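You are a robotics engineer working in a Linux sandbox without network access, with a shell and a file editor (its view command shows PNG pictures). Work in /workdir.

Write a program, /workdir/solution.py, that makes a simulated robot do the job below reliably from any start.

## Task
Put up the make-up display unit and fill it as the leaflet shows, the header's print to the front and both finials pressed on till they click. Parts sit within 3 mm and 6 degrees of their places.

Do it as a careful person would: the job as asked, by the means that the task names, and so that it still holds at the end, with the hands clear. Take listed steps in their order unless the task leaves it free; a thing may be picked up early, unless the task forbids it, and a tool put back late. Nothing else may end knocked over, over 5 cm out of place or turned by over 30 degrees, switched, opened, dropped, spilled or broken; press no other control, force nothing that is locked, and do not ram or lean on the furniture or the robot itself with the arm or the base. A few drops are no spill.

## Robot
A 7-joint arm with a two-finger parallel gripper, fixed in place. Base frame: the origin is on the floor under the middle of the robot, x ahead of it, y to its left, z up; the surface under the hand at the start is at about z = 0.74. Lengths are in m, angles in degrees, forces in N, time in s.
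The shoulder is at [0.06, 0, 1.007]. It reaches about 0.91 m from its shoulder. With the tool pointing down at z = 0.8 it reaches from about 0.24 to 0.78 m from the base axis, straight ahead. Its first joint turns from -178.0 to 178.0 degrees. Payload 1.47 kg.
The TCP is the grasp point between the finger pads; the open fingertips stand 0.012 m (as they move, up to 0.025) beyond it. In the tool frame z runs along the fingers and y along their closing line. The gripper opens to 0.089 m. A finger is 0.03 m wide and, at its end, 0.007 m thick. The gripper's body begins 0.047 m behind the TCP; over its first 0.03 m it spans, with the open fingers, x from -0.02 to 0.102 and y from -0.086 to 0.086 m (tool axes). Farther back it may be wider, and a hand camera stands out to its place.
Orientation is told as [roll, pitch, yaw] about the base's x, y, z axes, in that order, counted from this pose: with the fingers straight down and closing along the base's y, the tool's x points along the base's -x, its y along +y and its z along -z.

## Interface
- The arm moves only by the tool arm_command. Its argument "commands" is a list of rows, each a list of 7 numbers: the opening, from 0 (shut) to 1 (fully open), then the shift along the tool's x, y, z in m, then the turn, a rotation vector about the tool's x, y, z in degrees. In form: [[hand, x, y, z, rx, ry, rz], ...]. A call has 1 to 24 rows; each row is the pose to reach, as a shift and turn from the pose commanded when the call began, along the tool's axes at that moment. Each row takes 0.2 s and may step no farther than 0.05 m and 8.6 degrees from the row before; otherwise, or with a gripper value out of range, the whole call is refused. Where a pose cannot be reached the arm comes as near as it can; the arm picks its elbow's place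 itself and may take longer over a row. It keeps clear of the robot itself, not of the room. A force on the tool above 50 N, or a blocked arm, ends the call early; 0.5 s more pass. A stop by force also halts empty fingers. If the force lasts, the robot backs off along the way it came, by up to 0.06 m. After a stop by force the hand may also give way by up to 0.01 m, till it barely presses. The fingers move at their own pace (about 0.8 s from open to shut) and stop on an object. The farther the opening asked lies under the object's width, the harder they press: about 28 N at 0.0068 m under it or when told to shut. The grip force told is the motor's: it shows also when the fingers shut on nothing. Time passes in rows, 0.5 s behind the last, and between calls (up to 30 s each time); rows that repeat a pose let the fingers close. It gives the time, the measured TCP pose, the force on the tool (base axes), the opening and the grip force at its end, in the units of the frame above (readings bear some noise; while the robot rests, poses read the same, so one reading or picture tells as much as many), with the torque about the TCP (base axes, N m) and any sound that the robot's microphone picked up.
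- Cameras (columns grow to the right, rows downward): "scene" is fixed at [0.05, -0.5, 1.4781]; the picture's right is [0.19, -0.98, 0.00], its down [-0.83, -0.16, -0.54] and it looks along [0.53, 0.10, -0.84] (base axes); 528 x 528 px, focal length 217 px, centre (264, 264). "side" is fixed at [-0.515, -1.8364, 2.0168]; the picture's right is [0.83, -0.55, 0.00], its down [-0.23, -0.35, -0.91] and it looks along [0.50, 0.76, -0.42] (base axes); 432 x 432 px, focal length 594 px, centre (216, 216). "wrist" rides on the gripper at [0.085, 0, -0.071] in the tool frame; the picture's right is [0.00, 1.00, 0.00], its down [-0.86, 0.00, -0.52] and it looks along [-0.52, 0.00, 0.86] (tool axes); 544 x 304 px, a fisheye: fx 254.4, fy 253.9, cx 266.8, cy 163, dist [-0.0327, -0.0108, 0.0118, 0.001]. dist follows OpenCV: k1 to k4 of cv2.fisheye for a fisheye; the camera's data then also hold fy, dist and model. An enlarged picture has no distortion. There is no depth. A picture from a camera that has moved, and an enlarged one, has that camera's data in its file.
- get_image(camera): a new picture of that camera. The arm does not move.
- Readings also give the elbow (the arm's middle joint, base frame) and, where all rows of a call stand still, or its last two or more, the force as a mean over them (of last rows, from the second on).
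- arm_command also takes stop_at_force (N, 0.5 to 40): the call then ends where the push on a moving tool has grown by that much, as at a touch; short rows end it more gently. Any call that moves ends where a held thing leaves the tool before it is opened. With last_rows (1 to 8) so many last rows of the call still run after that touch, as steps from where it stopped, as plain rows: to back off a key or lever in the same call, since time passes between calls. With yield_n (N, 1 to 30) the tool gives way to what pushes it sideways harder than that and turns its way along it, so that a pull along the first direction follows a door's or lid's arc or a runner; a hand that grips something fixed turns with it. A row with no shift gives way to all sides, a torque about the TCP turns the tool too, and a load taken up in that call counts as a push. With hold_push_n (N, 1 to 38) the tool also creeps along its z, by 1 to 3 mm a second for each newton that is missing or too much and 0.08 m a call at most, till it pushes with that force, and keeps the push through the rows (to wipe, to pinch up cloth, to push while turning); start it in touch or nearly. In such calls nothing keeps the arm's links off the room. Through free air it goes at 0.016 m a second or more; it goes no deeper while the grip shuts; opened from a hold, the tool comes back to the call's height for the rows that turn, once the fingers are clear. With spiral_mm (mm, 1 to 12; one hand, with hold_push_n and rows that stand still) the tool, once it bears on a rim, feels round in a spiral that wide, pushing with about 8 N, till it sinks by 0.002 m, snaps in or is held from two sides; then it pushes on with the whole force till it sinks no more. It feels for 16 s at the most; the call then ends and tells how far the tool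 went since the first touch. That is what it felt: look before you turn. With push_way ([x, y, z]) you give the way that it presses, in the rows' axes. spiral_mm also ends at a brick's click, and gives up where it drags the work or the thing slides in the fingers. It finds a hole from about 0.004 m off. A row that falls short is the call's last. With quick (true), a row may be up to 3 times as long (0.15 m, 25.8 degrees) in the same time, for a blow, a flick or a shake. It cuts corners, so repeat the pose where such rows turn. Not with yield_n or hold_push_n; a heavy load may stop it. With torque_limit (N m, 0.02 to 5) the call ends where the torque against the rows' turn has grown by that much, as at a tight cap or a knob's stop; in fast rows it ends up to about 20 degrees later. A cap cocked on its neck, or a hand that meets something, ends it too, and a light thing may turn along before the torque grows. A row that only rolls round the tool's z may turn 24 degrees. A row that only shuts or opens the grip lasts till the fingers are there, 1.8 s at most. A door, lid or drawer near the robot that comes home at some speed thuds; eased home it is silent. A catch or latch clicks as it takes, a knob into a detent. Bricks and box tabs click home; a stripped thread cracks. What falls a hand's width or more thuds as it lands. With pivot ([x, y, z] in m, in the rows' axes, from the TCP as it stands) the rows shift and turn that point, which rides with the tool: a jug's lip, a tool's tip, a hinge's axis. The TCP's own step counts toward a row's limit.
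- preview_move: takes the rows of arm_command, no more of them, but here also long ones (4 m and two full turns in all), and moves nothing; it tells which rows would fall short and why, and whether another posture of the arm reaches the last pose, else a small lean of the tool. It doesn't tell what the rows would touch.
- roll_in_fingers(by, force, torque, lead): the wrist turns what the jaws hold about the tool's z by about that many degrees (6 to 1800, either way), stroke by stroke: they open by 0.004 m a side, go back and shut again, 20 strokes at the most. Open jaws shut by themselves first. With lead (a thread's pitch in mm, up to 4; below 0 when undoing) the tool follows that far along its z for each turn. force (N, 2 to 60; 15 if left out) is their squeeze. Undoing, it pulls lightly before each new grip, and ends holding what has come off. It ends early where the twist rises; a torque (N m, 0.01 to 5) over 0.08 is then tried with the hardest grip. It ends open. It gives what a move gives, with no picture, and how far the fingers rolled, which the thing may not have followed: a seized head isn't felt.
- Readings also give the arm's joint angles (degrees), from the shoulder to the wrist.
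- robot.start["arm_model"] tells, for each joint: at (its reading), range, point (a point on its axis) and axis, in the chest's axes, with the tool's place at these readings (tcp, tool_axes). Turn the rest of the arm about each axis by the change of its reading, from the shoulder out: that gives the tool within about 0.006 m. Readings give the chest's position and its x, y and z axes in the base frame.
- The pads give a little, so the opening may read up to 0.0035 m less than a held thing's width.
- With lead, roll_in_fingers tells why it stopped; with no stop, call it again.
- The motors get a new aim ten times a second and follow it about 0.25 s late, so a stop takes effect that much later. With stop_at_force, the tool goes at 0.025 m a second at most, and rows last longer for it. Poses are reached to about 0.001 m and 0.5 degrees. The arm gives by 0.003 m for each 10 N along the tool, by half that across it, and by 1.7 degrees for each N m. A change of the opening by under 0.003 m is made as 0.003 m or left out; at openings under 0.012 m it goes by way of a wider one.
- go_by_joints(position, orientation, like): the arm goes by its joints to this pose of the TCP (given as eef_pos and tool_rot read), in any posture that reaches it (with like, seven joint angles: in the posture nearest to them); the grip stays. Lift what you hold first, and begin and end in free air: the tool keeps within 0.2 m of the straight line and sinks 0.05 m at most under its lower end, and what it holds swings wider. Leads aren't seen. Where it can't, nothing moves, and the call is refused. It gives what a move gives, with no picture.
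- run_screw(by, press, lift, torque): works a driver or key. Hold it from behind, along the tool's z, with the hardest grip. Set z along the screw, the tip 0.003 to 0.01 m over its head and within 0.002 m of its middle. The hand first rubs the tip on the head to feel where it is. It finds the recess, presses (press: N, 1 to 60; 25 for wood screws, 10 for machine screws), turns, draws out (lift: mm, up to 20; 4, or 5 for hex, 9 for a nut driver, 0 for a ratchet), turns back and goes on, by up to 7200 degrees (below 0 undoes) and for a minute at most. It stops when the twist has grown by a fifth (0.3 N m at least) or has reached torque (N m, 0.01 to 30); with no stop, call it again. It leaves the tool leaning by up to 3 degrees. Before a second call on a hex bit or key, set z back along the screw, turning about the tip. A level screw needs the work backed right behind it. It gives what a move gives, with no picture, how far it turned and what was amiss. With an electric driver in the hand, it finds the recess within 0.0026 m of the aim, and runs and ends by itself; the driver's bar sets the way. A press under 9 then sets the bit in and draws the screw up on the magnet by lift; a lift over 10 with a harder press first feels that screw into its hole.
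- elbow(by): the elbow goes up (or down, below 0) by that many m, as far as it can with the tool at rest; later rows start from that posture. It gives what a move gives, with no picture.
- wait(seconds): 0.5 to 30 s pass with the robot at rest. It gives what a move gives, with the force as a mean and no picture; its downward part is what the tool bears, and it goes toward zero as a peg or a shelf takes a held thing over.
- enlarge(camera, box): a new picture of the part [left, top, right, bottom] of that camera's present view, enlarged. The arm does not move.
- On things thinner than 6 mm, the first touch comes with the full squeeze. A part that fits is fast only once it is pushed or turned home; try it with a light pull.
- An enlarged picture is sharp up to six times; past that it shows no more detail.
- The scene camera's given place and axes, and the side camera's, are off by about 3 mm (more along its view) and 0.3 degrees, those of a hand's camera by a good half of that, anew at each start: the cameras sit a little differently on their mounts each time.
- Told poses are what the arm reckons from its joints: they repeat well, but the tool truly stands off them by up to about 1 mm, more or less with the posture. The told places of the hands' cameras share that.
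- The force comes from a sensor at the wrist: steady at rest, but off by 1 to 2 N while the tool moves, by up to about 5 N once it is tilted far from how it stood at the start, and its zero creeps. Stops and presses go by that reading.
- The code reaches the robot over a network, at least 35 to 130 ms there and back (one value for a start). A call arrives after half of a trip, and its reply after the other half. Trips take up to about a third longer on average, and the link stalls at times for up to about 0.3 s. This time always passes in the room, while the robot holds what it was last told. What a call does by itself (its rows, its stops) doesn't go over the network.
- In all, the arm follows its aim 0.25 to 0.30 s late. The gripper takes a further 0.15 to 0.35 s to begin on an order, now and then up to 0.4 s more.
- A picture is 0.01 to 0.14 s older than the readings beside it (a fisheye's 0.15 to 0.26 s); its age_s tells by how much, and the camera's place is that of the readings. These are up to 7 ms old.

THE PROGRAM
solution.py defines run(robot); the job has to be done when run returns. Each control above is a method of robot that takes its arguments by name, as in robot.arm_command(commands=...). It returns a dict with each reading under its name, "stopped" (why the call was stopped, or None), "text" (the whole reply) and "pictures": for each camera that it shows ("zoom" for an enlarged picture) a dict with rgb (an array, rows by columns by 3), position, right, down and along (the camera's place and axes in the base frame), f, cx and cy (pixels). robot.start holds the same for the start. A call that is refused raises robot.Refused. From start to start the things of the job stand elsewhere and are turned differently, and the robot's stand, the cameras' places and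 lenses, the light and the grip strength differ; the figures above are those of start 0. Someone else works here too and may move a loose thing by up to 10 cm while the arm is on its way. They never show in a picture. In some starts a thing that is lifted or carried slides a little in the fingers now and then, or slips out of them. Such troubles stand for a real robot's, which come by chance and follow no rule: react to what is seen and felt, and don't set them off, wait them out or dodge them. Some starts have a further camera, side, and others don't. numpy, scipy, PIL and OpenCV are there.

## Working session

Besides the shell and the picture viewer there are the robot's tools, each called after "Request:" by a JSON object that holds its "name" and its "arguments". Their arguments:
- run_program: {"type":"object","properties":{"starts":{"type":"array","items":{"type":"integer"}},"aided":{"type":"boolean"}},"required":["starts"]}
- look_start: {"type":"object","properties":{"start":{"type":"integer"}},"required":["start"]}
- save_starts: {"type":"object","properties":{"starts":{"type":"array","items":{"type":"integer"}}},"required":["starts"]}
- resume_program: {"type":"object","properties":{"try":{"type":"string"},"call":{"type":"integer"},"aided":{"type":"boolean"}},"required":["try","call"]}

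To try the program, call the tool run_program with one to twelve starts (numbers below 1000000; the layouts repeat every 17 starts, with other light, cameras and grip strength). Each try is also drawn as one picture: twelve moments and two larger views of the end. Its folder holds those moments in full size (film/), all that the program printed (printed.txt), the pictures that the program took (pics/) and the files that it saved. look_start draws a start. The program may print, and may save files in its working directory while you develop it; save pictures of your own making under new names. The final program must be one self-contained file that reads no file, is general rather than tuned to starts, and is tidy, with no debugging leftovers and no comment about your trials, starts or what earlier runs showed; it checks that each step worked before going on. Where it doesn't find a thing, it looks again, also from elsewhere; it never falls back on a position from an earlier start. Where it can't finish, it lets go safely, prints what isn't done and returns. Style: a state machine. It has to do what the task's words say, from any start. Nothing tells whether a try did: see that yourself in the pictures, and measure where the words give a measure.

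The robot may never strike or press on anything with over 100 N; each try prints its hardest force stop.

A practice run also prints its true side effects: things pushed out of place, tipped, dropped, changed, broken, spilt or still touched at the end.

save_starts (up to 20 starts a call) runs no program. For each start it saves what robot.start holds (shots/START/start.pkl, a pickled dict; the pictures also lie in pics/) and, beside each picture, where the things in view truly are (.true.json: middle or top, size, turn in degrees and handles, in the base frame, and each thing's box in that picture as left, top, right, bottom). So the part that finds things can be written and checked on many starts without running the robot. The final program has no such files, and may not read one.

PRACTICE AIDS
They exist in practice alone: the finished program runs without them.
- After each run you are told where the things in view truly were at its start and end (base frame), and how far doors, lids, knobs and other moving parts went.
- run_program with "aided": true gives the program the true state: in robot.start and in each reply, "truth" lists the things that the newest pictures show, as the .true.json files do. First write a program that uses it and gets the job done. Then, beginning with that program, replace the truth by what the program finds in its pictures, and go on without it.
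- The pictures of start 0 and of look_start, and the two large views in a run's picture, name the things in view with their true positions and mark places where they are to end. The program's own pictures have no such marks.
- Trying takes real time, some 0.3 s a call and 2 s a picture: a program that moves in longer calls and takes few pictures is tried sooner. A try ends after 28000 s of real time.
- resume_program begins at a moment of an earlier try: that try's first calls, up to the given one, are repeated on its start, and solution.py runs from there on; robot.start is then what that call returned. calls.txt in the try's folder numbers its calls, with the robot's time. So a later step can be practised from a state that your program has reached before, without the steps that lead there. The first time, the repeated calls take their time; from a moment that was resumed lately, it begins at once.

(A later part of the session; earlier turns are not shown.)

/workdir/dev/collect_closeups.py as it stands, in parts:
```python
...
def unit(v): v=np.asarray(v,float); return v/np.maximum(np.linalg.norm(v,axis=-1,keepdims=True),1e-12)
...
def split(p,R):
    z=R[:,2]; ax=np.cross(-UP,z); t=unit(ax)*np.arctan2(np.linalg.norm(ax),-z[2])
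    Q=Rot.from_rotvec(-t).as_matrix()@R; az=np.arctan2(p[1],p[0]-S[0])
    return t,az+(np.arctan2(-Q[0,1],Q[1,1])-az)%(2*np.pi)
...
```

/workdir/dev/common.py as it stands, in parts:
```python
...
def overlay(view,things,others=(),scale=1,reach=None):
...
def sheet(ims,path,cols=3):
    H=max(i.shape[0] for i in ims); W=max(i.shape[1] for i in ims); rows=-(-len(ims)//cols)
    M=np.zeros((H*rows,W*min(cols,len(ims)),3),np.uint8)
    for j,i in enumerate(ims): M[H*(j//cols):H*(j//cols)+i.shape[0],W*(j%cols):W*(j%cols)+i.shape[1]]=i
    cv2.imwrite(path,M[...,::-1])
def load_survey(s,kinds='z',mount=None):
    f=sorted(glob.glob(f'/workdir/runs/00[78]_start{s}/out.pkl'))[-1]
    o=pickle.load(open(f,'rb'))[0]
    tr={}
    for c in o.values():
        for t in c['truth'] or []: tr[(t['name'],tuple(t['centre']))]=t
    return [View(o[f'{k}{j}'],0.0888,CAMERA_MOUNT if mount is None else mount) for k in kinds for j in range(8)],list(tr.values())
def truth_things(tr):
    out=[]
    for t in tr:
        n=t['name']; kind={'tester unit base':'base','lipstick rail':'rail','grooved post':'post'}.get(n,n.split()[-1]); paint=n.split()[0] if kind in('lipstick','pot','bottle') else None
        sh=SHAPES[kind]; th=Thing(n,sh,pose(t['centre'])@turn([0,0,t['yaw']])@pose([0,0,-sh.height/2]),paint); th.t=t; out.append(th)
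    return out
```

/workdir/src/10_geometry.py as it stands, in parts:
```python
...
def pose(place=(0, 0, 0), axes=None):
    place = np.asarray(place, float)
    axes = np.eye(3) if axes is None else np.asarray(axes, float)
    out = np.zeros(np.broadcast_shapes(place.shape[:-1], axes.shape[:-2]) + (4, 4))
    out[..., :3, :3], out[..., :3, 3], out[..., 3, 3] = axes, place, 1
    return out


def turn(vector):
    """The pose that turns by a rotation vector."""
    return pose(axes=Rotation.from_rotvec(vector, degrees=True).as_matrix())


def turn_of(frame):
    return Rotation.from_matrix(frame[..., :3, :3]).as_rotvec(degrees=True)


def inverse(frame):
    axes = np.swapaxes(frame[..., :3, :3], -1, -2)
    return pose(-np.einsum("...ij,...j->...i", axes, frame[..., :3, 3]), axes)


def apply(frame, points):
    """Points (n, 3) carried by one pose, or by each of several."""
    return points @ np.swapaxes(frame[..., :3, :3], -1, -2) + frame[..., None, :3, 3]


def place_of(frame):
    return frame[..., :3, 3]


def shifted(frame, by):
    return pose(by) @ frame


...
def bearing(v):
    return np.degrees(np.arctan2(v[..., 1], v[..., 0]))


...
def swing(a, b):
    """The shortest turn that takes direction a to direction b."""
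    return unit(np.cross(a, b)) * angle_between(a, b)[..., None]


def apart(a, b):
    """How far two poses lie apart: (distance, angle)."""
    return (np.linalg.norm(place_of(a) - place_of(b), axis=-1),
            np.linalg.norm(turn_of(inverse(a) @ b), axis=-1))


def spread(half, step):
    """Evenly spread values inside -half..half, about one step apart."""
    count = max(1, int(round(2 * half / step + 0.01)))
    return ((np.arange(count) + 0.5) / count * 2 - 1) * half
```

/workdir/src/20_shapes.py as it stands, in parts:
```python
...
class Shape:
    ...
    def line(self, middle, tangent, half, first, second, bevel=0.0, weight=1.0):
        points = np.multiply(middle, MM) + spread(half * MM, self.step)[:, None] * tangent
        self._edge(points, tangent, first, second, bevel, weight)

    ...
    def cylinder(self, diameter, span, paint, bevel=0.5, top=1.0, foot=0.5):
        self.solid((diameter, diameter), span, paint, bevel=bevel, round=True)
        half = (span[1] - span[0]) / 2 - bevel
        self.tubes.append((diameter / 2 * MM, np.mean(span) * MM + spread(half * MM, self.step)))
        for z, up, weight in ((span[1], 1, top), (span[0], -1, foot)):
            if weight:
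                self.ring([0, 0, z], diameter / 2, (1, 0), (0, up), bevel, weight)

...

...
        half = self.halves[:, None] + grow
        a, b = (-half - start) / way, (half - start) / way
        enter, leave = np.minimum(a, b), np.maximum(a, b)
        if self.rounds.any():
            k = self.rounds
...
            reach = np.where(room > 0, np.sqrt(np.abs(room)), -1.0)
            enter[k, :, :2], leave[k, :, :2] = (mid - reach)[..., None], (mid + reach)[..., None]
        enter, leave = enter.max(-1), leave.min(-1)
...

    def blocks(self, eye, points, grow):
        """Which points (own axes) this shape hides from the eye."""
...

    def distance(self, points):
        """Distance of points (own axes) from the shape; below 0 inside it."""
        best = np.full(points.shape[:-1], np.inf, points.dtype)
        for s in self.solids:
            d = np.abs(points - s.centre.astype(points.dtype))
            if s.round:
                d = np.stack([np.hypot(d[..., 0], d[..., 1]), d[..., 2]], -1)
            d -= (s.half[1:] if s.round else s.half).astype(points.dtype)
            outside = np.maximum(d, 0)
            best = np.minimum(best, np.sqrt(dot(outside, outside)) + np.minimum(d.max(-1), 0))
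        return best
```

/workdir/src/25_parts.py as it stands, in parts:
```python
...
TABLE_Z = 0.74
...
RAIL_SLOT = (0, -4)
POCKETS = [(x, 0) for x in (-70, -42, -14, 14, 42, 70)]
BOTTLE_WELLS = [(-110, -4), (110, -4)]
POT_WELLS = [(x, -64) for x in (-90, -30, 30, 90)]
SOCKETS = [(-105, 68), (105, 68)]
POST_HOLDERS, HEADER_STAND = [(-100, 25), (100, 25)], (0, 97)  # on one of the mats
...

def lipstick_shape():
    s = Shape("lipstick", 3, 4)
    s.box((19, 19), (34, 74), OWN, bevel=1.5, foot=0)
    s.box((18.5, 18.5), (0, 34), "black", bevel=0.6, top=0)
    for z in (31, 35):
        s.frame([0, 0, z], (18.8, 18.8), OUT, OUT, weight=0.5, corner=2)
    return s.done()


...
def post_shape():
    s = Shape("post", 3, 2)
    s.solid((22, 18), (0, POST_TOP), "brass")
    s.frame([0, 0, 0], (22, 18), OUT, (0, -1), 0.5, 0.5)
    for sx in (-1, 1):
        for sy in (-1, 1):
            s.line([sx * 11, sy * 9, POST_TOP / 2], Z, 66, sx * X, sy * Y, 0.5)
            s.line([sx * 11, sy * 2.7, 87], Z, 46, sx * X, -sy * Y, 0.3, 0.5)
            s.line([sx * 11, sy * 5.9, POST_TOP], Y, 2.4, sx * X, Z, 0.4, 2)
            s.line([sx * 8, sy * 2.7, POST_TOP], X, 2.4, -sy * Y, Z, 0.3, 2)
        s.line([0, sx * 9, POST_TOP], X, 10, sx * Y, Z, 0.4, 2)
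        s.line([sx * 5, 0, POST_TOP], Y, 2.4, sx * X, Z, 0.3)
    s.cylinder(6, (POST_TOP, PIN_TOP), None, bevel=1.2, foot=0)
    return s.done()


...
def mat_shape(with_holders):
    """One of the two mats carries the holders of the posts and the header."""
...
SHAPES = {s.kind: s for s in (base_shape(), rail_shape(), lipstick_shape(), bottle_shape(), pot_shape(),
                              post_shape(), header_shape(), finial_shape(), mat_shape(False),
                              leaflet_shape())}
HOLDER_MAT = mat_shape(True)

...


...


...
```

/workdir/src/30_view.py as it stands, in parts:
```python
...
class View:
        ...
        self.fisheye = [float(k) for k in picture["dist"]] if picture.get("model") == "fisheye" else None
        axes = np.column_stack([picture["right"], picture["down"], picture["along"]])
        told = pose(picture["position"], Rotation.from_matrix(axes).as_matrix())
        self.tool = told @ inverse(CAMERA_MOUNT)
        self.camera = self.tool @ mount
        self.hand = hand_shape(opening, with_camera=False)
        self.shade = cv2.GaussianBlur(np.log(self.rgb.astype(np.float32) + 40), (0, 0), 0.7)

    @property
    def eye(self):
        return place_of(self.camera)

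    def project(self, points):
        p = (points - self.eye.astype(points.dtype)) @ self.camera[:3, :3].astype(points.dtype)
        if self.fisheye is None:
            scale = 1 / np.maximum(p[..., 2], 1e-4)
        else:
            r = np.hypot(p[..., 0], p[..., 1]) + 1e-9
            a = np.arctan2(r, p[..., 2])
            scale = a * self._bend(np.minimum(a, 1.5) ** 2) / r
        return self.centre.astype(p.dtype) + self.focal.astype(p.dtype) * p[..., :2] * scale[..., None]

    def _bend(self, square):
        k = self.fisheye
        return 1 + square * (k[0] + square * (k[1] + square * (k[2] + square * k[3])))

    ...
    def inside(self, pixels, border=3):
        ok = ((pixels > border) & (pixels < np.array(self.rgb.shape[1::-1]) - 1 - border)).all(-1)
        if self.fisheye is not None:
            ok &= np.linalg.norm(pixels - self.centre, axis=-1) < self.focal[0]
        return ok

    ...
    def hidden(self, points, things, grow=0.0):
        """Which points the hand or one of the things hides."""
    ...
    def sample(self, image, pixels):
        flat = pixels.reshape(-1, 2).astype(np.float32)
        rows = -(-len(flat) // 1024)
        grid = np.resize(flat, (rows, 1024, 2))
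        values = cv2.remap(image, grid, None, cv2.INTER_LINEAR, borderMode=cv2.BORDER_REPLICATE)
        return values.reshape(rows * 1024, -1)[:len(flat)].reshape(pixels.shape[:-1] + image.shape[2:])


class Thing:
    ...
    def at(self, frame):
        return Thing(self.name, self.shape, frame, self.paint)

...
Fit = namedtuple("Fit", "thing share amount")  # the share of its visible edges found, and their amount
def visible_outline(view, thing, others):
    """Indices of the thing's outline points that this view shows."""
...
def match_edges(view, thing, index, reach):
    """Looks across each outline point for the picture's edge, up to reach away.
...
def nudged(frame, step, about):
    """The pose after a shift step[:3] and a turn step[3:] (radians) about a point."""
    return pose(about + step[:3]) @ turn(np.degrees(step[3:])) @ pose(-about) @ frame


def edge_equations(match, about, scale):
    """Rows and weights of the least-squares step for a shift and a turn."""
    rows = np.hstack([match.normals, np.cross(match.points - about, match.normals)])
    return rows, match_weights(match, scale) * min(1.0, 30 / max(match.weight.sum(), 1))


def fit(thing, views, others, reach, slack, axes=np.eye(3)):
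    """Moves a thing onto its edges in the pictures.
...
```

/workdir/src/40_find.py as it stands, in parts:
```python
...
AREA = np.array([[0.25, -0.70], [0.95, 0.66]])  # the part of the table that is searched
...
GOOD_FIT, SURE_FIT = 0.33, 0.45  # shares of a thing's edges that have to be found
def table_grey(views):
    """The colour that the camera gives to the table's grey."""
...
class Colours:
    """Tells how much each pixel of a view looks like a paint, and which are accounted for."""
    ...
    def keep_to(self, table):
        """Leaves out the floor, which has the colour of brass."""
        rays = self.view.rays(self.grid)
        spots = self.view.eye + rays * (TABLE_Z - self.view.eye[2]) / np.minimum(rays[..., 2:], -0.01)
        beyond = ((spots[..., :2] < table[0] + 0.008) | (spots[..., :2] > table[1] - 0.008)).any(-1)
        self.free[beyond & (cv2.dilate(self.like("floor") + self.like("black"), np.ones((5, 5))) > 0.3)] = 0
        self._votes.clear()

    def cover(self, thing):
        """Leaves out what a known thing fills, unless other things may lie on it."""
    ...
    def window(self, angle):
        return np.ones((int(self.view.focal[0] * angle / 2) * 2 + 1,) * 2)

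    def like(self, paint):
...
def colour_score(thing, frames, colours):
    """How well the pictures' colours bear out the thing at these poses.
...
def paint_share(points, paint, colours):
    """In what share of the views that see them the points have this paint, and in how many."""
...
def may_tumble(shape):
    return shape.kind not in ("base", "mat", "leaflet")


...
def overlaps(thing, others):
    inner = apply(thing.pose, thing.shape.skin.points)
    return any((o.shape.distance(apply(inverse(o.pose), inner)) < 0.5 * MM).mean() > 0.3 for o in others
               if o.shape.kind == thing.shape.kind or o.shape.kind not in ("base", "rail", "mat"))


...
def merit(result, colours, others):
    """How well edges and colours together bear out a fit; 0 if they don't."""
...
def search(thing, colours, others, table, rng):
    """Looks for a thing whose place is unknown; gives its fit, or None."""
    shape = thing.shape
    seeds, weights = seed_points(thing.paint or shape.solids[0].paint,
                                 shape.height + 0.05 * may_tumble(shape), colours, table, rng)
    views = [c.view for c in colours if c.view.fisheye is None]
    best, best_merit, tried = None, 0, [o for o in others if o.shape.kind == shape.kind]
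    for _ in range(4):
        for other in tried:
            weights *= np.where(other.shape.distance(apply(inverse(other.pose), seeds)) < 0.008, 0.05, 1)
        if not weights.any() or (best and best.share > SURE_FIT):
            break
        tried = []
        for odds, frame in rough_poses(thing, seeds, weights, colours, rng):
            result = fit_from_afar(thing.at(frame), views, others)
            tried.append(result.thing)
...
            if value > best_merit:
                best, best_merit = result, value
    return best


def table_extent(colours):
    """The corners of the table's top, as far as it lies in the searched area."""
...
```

View /workdir/v/a.png

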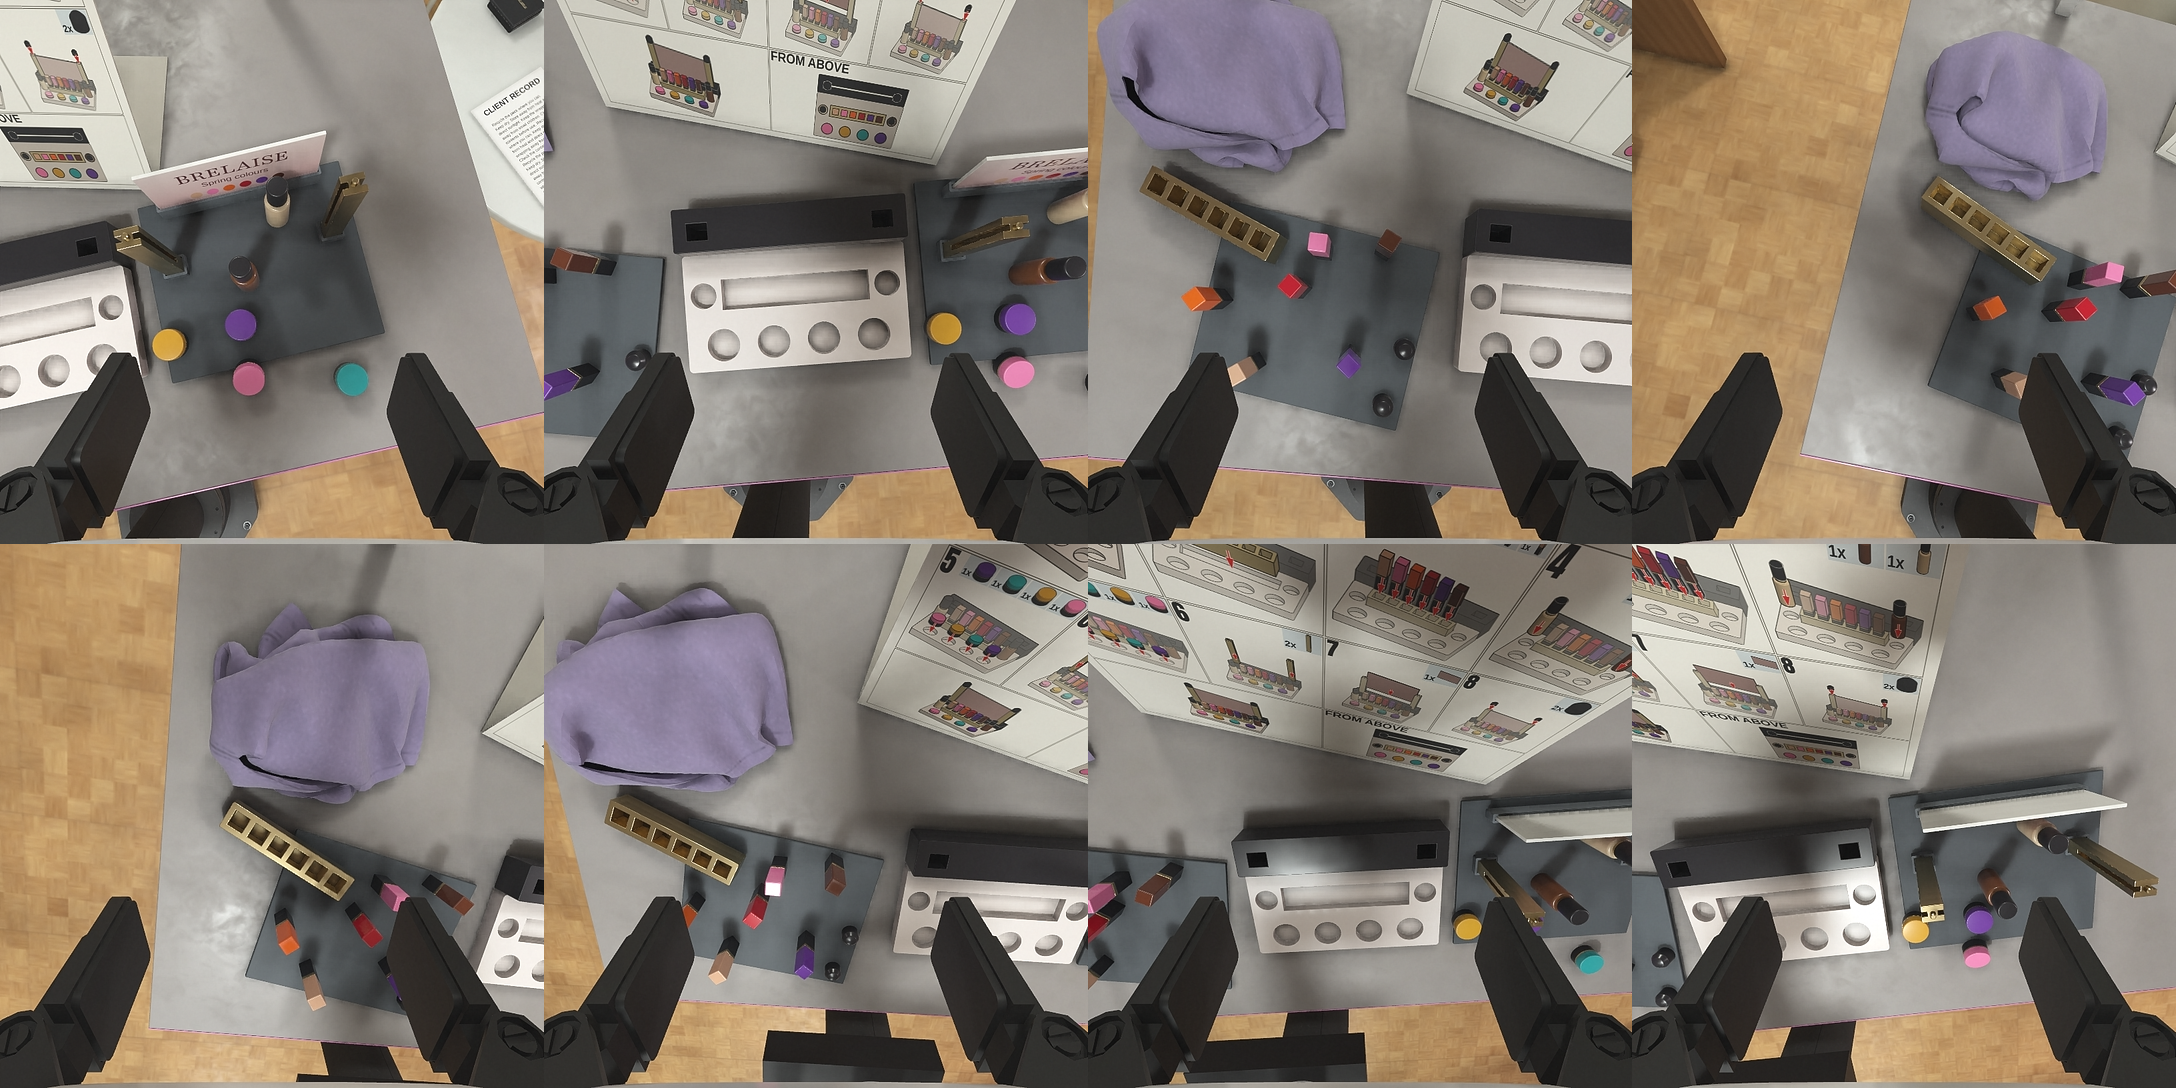

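```bash
cd /workdir; python3 - <<'E'
import re
p='src/20_shapes.py'; s=open(p).read()
a=s.index('    def blocks(self'); b=s.index('    def distance(self')
s=s[:a]+'''    def first_hit(self, start, way, grow=0.0):
        """At what multiple of its way each ray (own axes) meets the shape; inf if it doesn't."""
        start, way = np.broadcast_arrays(start - self.centres[:, None], way + 1e-9)
        half = self.halves[:, None] + grow
        a, b = (-half - start) / way, (half - start) / way
        enter, leave = np.minimum(a, b), np.maximum(a, b)
        if self.rounds.any():
            k = self.rounds
            start, way = start[k][..., :2], way[k][..., :2]
            mid = -dot(start, way) / dot(way, way)
            nearest = start + mid[..., None] * way
            room = (half[k][..., 0] ** 2 - dot(nearest, nearest)) / dot(way, way)
            reach = np.where(room > 0, np.sqrt(np.abs(room)), -1.0)
            enter[k, :, :2], leave[k, :, :2] = (mid - reach)[..., None], (mid + reach)[..., None]
        enter, leave = enter.max(-1), leave.min(-1)
        return np.where((enter < leave) & (leave > 0), enter, np.inf).min(0)

    def blocks(self, eye, points, grow):
        """Which points (own axes) this shape hides from the eye."""
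        return self.first_hit(eye, points - eye, grow) < 1

'''+s[b:]
open(p,'w').write(s)

p='src/40_find.py'; s=open(p).read()
s=re.sub(r"    if LOG: print.*\n","",s).replace("LOG=False\n","")
s=s.replace('''            value = odds * merit(result, colours, others)
''','''            value = odds ** (4 if shape.kind == "finial" else 1) * merit(result, colours, others)
''')
open(p,'w').write(s)

p='src/30_view.py'; s=open(p).read()
s=s.replace('''    @property
    def tilt(self):''','''    @property
    def kind(self):
        return self.shape.kind

    @property
    def corners(self):
        return apply(self.pose, self.shape.corners)

    @property
    def tilt(self):''')
open(p,'w').write(s)

p='src/25_parts.py'; s=open(p).read()
s=s.replace('''HOLDER_MAT = mat_shape(True)
''','''HOLDER_MAT = mat_shape(True)

# The leaflet's steps. A seat gives the part, what carries it, where its mouth is and how deep it goes.
Seat = namedtuple("Seat", "name step kind paint carrier mouth depth")


def seats(step, kind, paints, carrier, places, top, depth):
    sides = ("left", "right") if len(places) == 2 else ("",) * len(places)
    return [Seat(f"{paint or side} {kind}".strip(), step, kind, paint, carrier, np.array([*place, top]) * MM,
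                 depth * MM) for paint, side, place in zip(paints, sides, places)]


SEATS = (seats(2, "rail", [None], "base", [RAIL_SLOT], TRAY_TOP, 16)
         + seats(3, "lipstick", ["beige", "pink", "orange", "red", "purple", "brown"], "rail", POCKETS, RAIL_TOP, 24)
         + seats(4, "bottle", ["light", "dark"], "base", BOTTLE_WELLS, TRAY_TOP, 16)
         + seats(5, "pot", ["pink", "gold", "teal", "purple"], "base", POT_WELLS, TRAY_TOP, 12)
         + seats(6, "post", [None] * 2, "base", SOCKETS, BAR_TOP, 36)
         + seats(7, "header", [None], "posts", [(0, 0)], POST_TOP, 100)
         + seats(8, "finial", [None] * 2, "post", [(0, 0)] * 2, PIN_TOP, PIN_TOP - POST_TOP))
''').replace("TRAY_TOP, BAR_TOP, RAIL_TOP, POST_TOP, MAT_TOP = 24, 46, 32, 135, 8","TRAY_TOP, BAR_TOP, RAIL_TOP, POST_TOP, PIN_TOP, MAT_TOP = 24, 46, 32, 135, 141, 8").replace("s.cylinder(6, (POST_TOP, 141)","s.cylinder(6, (POST_TOP, PIN_TOP)")
open(p,'w').write(s)
E
cat > src/45_scene.py <<'E'


# ------------------------------------------------------------- the whole scene

FIXTURES = [("base", "base"), ("leaflet", "leaflet"), ("first mat", "mat"), ("second mat", "mat")]
SEARCH_ORDER = ["base", "leaflet", "mat", "header", "post", "rail", "pot", "bottle", "lipstick", "finial"]
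DULL_PAINTS = ("beige", "brown")  # looked for last, when what resembles them is accounted for
HEAP_CELL = 0.005
NEAR = (2, 2, 2, 3, 3, 3)  # slack of a thing that should be where it was


def inventory():
    things = ([Thing(name, SHAPES[kind], np.eye(4)) for name, kind in FIXTURES]
              + [Thing(seat.name, SHAPES[seat.kind], np.eye(4), seat.paint) for seat in SEATS])
    return sorted(things, key=lambda t: (SEARCH_ORDER.index(t.kind), t.paint in DULL_PAINTS))


def equal_turns(shape, step=15):
    """The turns about its own z that leave a shape as it is."""
    return turn(np.arange(0, 360, 360 / shape.symmetry if shape.symmetry else step)[:, None] * Z)


def turned_like(shape, frame, model):
    """The pose that equals frame for this shape and is turned most like the model."""
    if not shape.symmetry:
        return pose(place_of(frame), (turn(swing(model[:3, 2], frame[:3, 2])) @ model)[:3, :3])
    frames = frame @ equal_turns(shape)
    return frames[(frames[:, :3, 0] @ model[:3, 0]).argmax()]


def upright(frame):
    return pose(place_of(frame), (turn(swing(frame[:3, 2], Z)) @ frame)[:3, :3])


def paint_seen(thing, colours, others):
    """What share of the thing's visible main colour the pictures bear out, and how much of it is in view."""
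    points, normals, paints = thing.shape.skin
    main = paints == thing.shape.solids[0].paint
    points, normals = apply(thing.pose, points[main]), normals[main] @ thing.pose[:3, :3].T
    agree = seen = 0.0
    for c in colours:
        sight = unit(c.view.eye - points)
        pixels = c.view.project(points)
        areas = np.maximum(dot(sight, normals), 0) * c.view.inside(pixels)
        if areas.any():
            areas *= ~c.view.hidden(points + sight * 2 * MM, others) * (1 - c.view.sample(c.like("glare"), pixels))
            agree += areas @ c.view.sample(c.like(thing.paint or thing.shape.solids[0].paint), pixels)
            seen += areas.sum()
    return agree / max(seen, 1e-6), seen


def print_contrast(header, views):
    """How much the brightness varies over the face of the header that should bear the print."""
    grid = np.stack(np.meshgrid(spread(80, 2), -2, 62 + spread(28, 2)), -1).reshape(-1, 3) * MM
    points, spreads = apply(header.pose, grid), []
    for view in views:
        pixels = view.project(points)
        shown = view.inside(pixels) & ~view.hidden(points, [])
        if shown.mean() > 0.5 and unit(header.middle - view.eye) @ header.pose[:3, 1] > 0.2:
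            shades = view.sample(view.shade, pixels[shown]).mean(-1)
            spreads.append(np.median(shades) - np.percentile(shades, 4))
    return min(spreads, default=None)


class Scene:
    """What is known of the table and the things on it."""

    def __init__(self):
        self.things, self.table, self.grey = {}, None, None
        self.heap = np.zeros((0, 3))
        self.rng = np.random.default_rng(0)

    def put(self, thing):
        self.things[thing.name] = thing

    def besides(self, *names):
        return [thing for name, thing in self.things.items() if name not in names]

    def missing(self):
        return [thing for thing in inventory() if thing.name not in self.things]

    # ---- seats

    def carriers(self, seat):
        """The things that a seat is in; none while they aren't in place themselves."""
        if seat.carrier == "base":
            return [self.things["base"]]
        names = {"rail": ["rail"], "posts": ["left post", "right post"],
                 "post": [seat.name.replace("finial", "post")]}[seat.carrier]
        carriers = [self.occupant(s) for s in SEATS if s.name in names]
        return carriers if all(carriers) else []

    def seat_pose(self, seat):
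        """Where a part stands when it is home."""
        frames = [turned_like(c.shape, c.pose, self.things["base"].pose) for c in self.carriers(seat)]
        if not frames:
            return None
        mouths = [apply(frame, seat.mouth[None])[0] for frame in frames]
        across = mouths[-1] - mouths[0] if len(frames) > 1 else frames[0][:3, 0]
        return pose(np.mean(mouths, axis=0) - seat.depth * Z) @ turn(bearing(across) * Z)

    def occupant(self, seat, distance=3 * MM, angle=6):
        """The part that sits in a seat, if it is the right one."""
        goal = self.seat_pose(seat)
        for thing in self.things.values() if goal is not None else ():
            if (thing.kind, thing.paint) == (seat.kind, seat.paint):
                off = apart(turned_like(thing.shape, thing.pose, goal), goal)
                if off[0] < distance and off[1] < angle:
                    return thing
        return None

    # ---- recognition

    def recognise(self, views):
        """Brings everything up to date with these pictures of the whole table."""
        self.grey = table_grey(views)
        colours = [Colours(view, self.grey) for view in views]
        self.table = table_extent(colours)
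        for c in colours:
            c.keep_to(self.table)
        results = [self._confirm(thing, colours) for thing in self.things.values()]
        self.things = {}
        for result in filter(None, results):
            self._accept(result.thing, colours)
        for thing in self.missing():
            results = [self._confirm(thing.at(frame), colours, SURE_FIT) for frame in self._likely_poses(thing)]
            result = (max(filter(None, results), key=edge_merit, default=None)
                      or search(thing, colours, self.besides(), self.table, self.rng))
            if result:
                self._accept(result.thing, colours)
        self._find_holders()
        self._find_heap(colours)

    def _confirm(self, thing, colours, share=GOOD_FIT):
        if thing.kind == "leaflet":
            return Fit(thing, 1, 1) if np.greater(*np.multiply(colour_score(thing, thing.pose, colours), (1, 0.4))) else None
        others = self.besides(thing.name)
        views = [c.view for c in colours if c.view.fisheye is None]
        result = fit(thing, views, others, 0.004, NEAR if may_tumble(thing.shape) else (3, 3, 0.5, 0.2, 0.2, 2))
        good = (result.share > share and paint_seen(result.thing, colours, others)[0] > 0.15
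                and not overlaps(result.thing, others))
        return result if good else None

    def _accept(self, thing, colours):
        views = [c.view for c in colours if c.view.fisheye is None]
        if may_tumble(thing.shape):
            thing = self.settled(thing, views)
        if thing.kind == "header":
            other_way = thing.at(thing.pose @ turn(180 * Z))
            front, back = print_contrast(thing, views), print_contrast(other_way, views)
            if (0.1 if back is None else back) > (0.1 if front is None else front):
                thing = other_way
        self.put(thing)
        for c in colours:
            c.cover(thing)

    def settled(self, thing, views):
        """A thing that stands about flat on the table or on a mat is put flat on it."""
        foot = thing.corners[thing.shape.corners[:, 2] < MM]
        for level in (TABLE_Z, TABLE_Z + MAT_TOP * MM):
            if thing.tilt < 8 and np.abs(foot[:, 2] - level).max() < 2.5 * MM:
                flat = shifted(upright(thing.pose), (level - thing.pose[2, 3]) * Z)
                return fit(thing.at(flat), views, self.besides(thing.name), 0.002, (2, 2, 0.2, 0.1, 0.1, 3)).thing
        return thing

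    def _holder_poses(self, kind):
        """For each mat and way round: where it would hold a post or the header."""
        places = {"post": POST_HOLDERS, "header": [HEADER_STAND]}.get(kind, [])
        return [(mat.at(frame), frame @ pose(np.array([*place, MAT_TOP]) * MM))
                for mat in self.things.values() if mat.kind == "mat"
                for frame in mat.pose @ equal_turns(mat.shape) for place in places]

    def _likely_poses(self, thing):
        seated = [self.seat_pose(seat) for seat in SEATS
                  if (seat.kind, seat.paint) == (thing.kind, thing.paint) and "base" in self.things]
        return [frame for _, frame in self._holder_poses(thing.kind)] + [f for f in seated if f is not None]

    def _find_holders(self):
        for thing in self.besides():
            for mat, frame in self._holder_poses(thing.kind):
                if apart(frame, thing.pose)[0] < 0.01:
                    self.put(Thing(mat.name, HOLDER_MAT, mat.pose))

    def _find_heap(self, colours):
        """The top of the space that the cloth may fill: no view shows anything else through it."""
        masks = []
        for c in colours:
            cloth = cv2.morphologyEx(c.like("cloth") * c.free, cv2.MORPH_CLOSE, c.window(0.04))
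            masks.append(np.maximum(cloth, 1 - c.free))
        axes = [np.arange(low, high, HEAP_CELL) for low, high in AREA.T + [[0, 0.15], [0, 0]]]
        ground = np.stack([*np.meshgrid(*axes), np.full((len(axes[1]), len(axes[0])), TABLE_Z + HEAP_CELL)], -1)
        share, seen = paint_share(ground, "cloth", colours)
        patches, _ = ndimage.label(ndimage.binary_opening((share > 0.5) & (seen > 0.5), iterations=2))
        large = (np.bincount(patches.ravel()) * HEAP_CELL ** 2 > 0.005)[patches] & (patches > 0)
        columns = ground[ndimage.binary_dilation(ndimage.binary_fill_holes(large), iterations=4)]
        self.heap = np.zeros((0, 3))
        if len(columns):
            points = columns[:, None] + np.arange(0, 0.13, HEAP_CELL)[:, None] * Z
            against = 0
            for c, mask in zip(colours, masks):
                against = against + (c.view.sample(mask, c.view.project(points)) < 0.15)
            self.heap = points[against < 2]


def calibrate(base, views, others, mount):
    """The camera's true place on the hand, from pictures of the base with the hand turned about its axis."""
    start, level = mount, base.pose[2, 3]
    prior = 1 / np.r_[10 * MM, 10 * MM, 0.3 * MM, np.radians([0.2, 0.2, 5]), [2 * MM] * 3, np.radians([0.2] * 3)] ** 2
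    for reach in np.array([5, 4, 3, 2, 1.5, 1, 1, 1]) * MM:
        drift = inverse(start) @ mount
        drift = np.r_[0, 0, base.pose[2, 3] - level, np.radians(swing(Z, base.pose[:3, 2])),
                      place_of(drift), np.radians(turn_of(drift))]
        left, right = np.diag(prior), -prior * drift
        for view in views:
            view.camera = view.tool @ mount
            match = match_edges(view, base, visible_outline(view, base, others), reach)
            rows, _ = edge_equations(match, base.middle, reach / 2)
            camera_rows, weights = edge_equations(match, view.eye, reach / 2)
            rows = np.hstack([rows, -camera_rows @ np.kron(np.eye(2), view.camera[:3, :3])])
            left += 4 * rows.T @ (rows * weights[:, None])
            right += 4 * rows.T @ (weights * match.offsets)
        step = np.linalg.solve(left, right)
        base = base.at(nudged(base.pose, step[:6], base.middle))
        mount = mount @ nudged(np.eye(4), step[6:], np.zeros(3))
    return mount
E
cat > dev/det.py <<'E'
exec(open('/workdir/dev/common.py').read())
ims=[]
for s in map(int,sys.argv[1].split(',')):
    vs,tr=load_survey(s,'zw'); th=truth_things(tr); t0=time.time()
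    sc=Scene(); sc.recognise(vs); t1=time.time(); line=['**MISS '+t.name for t in sc.missing()]
    first=dict(sc.things); sc.recognise(vs)
    cols=[Colours(v,sc.grey) for v in vs]
    for f in sc.things.values():
        m=[t for t in th if t.kind==f.kind and t.paint==f.paint]; note=''
        e=fit(f,vs[:8],sc.besides(f.name),0.001,NEAR).share; c=paint_seen(f,cols,sc.besides(f.name))[0]
        if f.name in first and apart(first[f.name].pose,f.pose)[0]>0.002: note+=' MOVED'
        if m:
            t=min(m,key=lambda t:np.linalg.norm(t.middle-f.middle)); d=np.linalg.norm(np.array(t.t['centre'])-f.middle)*1000
            if d>5.5 or abs(f.tilt-t.t['tilt'])>4: note+=f'**BAD d{d:.0f} tilt {f.tilt:.0f}/{t.t["tilt"]}'
        if f.kind=='header': note+=' print %s/%s yaw %.0f'%(*[None if x is None else round(float(x),2) for x in (print_contrast(f,vs[:8]),print_contrast(f.at(f.pose@turn(180*Z)),vs[:8]))],bearing(f.pose[:3,0]))
        if f.kind=='finial' and f.tilt>2: note+=' t%.0f'%f.tilt
        if f.kind!='leaflet' and (note or e<0.42 or c<0.35): line.append(f'{f.name} {e:.2f}/{c:.2f}'+note)
    print(s,'%.0f+%.0fs'%(t1-t0,time.time()-t1),'holders',sum(t.shape is HOLDER_MAT for t in sc.besides()),'heap %.0f'%((sc.heap[:,2].max()-.74)*1000 if len(sc.heap) else 0),'; '.join(line),flush=True)
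    pickle.dump(({n:(t.kind,t.pose,t.paint,t.shape is HOLDER_MAT) for n,t in sc.things.items()},sc.table,sc.heap),open(f'/workdir/v/scene{s}.pkl','wb'))
    if len(sys.argv)>2: ims+=[overlay(vs[int(j)],sc.besides()) for j in sys.argv[2].split(',')]
if ims: sheet(ims,'/workdir/v/a.png')
E
export OMP_NUM_THREADS=1; (python3 dev/det.py 0,1,2,3,4,5,6,7,8 > v/d1.txt 2>&1 &); timeout 570 python3 dev/det.py 9,10,11,12,13,14,15,16 > v/d2.txt 2>&1; sleep 40; cat v/d1.txt v/d2.txt
```

```text
0 24+6s holders 1 heap 130 **MISS right finial; header 0.88/0.30 print 0.36/0.2 yaw -89
1 26+7s holders 1 heap 130 header 0.70/0.43 print 0.32/0.06 yaw -90
2 28+6s holders 1 heap 130 header 0.74/0.33 print 0.23/0.05 yaw -87; left finial 0.45/0.85 MOVED
3 24+6s holders 1 heap 130 header 0.87/0.50 print 0.51/None yaw -90
4 28+8s holders 1 heap 130 **MISS header; purple lipstick 0.67/0.63 MOVED
5 26+6s holders 1 heap 130 header 0.67/0.27 print 0.25/0.11 yaw -90; dark bottle 0.42/0.57; right finial 0.45/0.94 t95
6 24+6s holders 1 heap 130 header 0.75/0.39 print 0.35/0.02 yaw -85; right finial 0.68/0.90 t3
7 26+5s holders 1 heap 130 header 0.77/0.36 print 0.28/0.05 yaw -90; left finial 0.54/0.87 MOVED; right finial 0.41/0.97
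8 28+6s holders 1 heap 130 **MISS header; header 0.29/0.51 print 0.35/None yaw -90
9 22+5s holders 1 heap 130 header 0.62/0.25 print 0.2/0.16 yaw -87; teal pot 0.68/0.76**BAD d2 tilt 6/0
10 39+9s holders 1 heap 130 **MISS right post; header 0.69/0.41 print 0.36/None yaw -93; purple pot 0.47/0.50**BAD d4 tilt 5/0; dark bottle 0.41/0.65; left finial 0.58/0.92 t3
11 27+5s holders 1 heap 130 **MISS header; header 0.75/0.16 print 0.27/0.17 yaw -90
12 22+6s holders 1 heap 130 header 0.69/0.18 MOVED print 0.34/0.09 yaw -93; gold pot 0.71/0.62**BAD d1 tilt 6/0; left finial 0.57/0.92 t2
13 28+8s holders 1 heap 130 **MISS header; purple lipstick 0.41/0.61**BAD d41 tilt 175/90; left finial 0.56/0.86 MOVED; right finial 0.43/0.94 t92
14 32+5s holders 1 heap 130 **MISS header; right post 0.40/0.65; left finial 0.44/0.86 t3; right finial 0.45/0.88 t4; header 0.53/0.29 print 0.18/0.01 yaw -90
15 25+9s holders 1 heap 130 purple pot 0.40/0.50; right finial 0.64/0.82 MOVED; header 0.43/0.01 MOVED print None/None yaw -90
16 25+5s holders 1 heap 130 header 0.80/0.32 print 0.35/0.12 yaw -92; gold pot 0.68/0.69 MOVED; purple pot 0.63/0.65**BAD d5 tilt 0/19; left finial 0.51/0.94 t4
```

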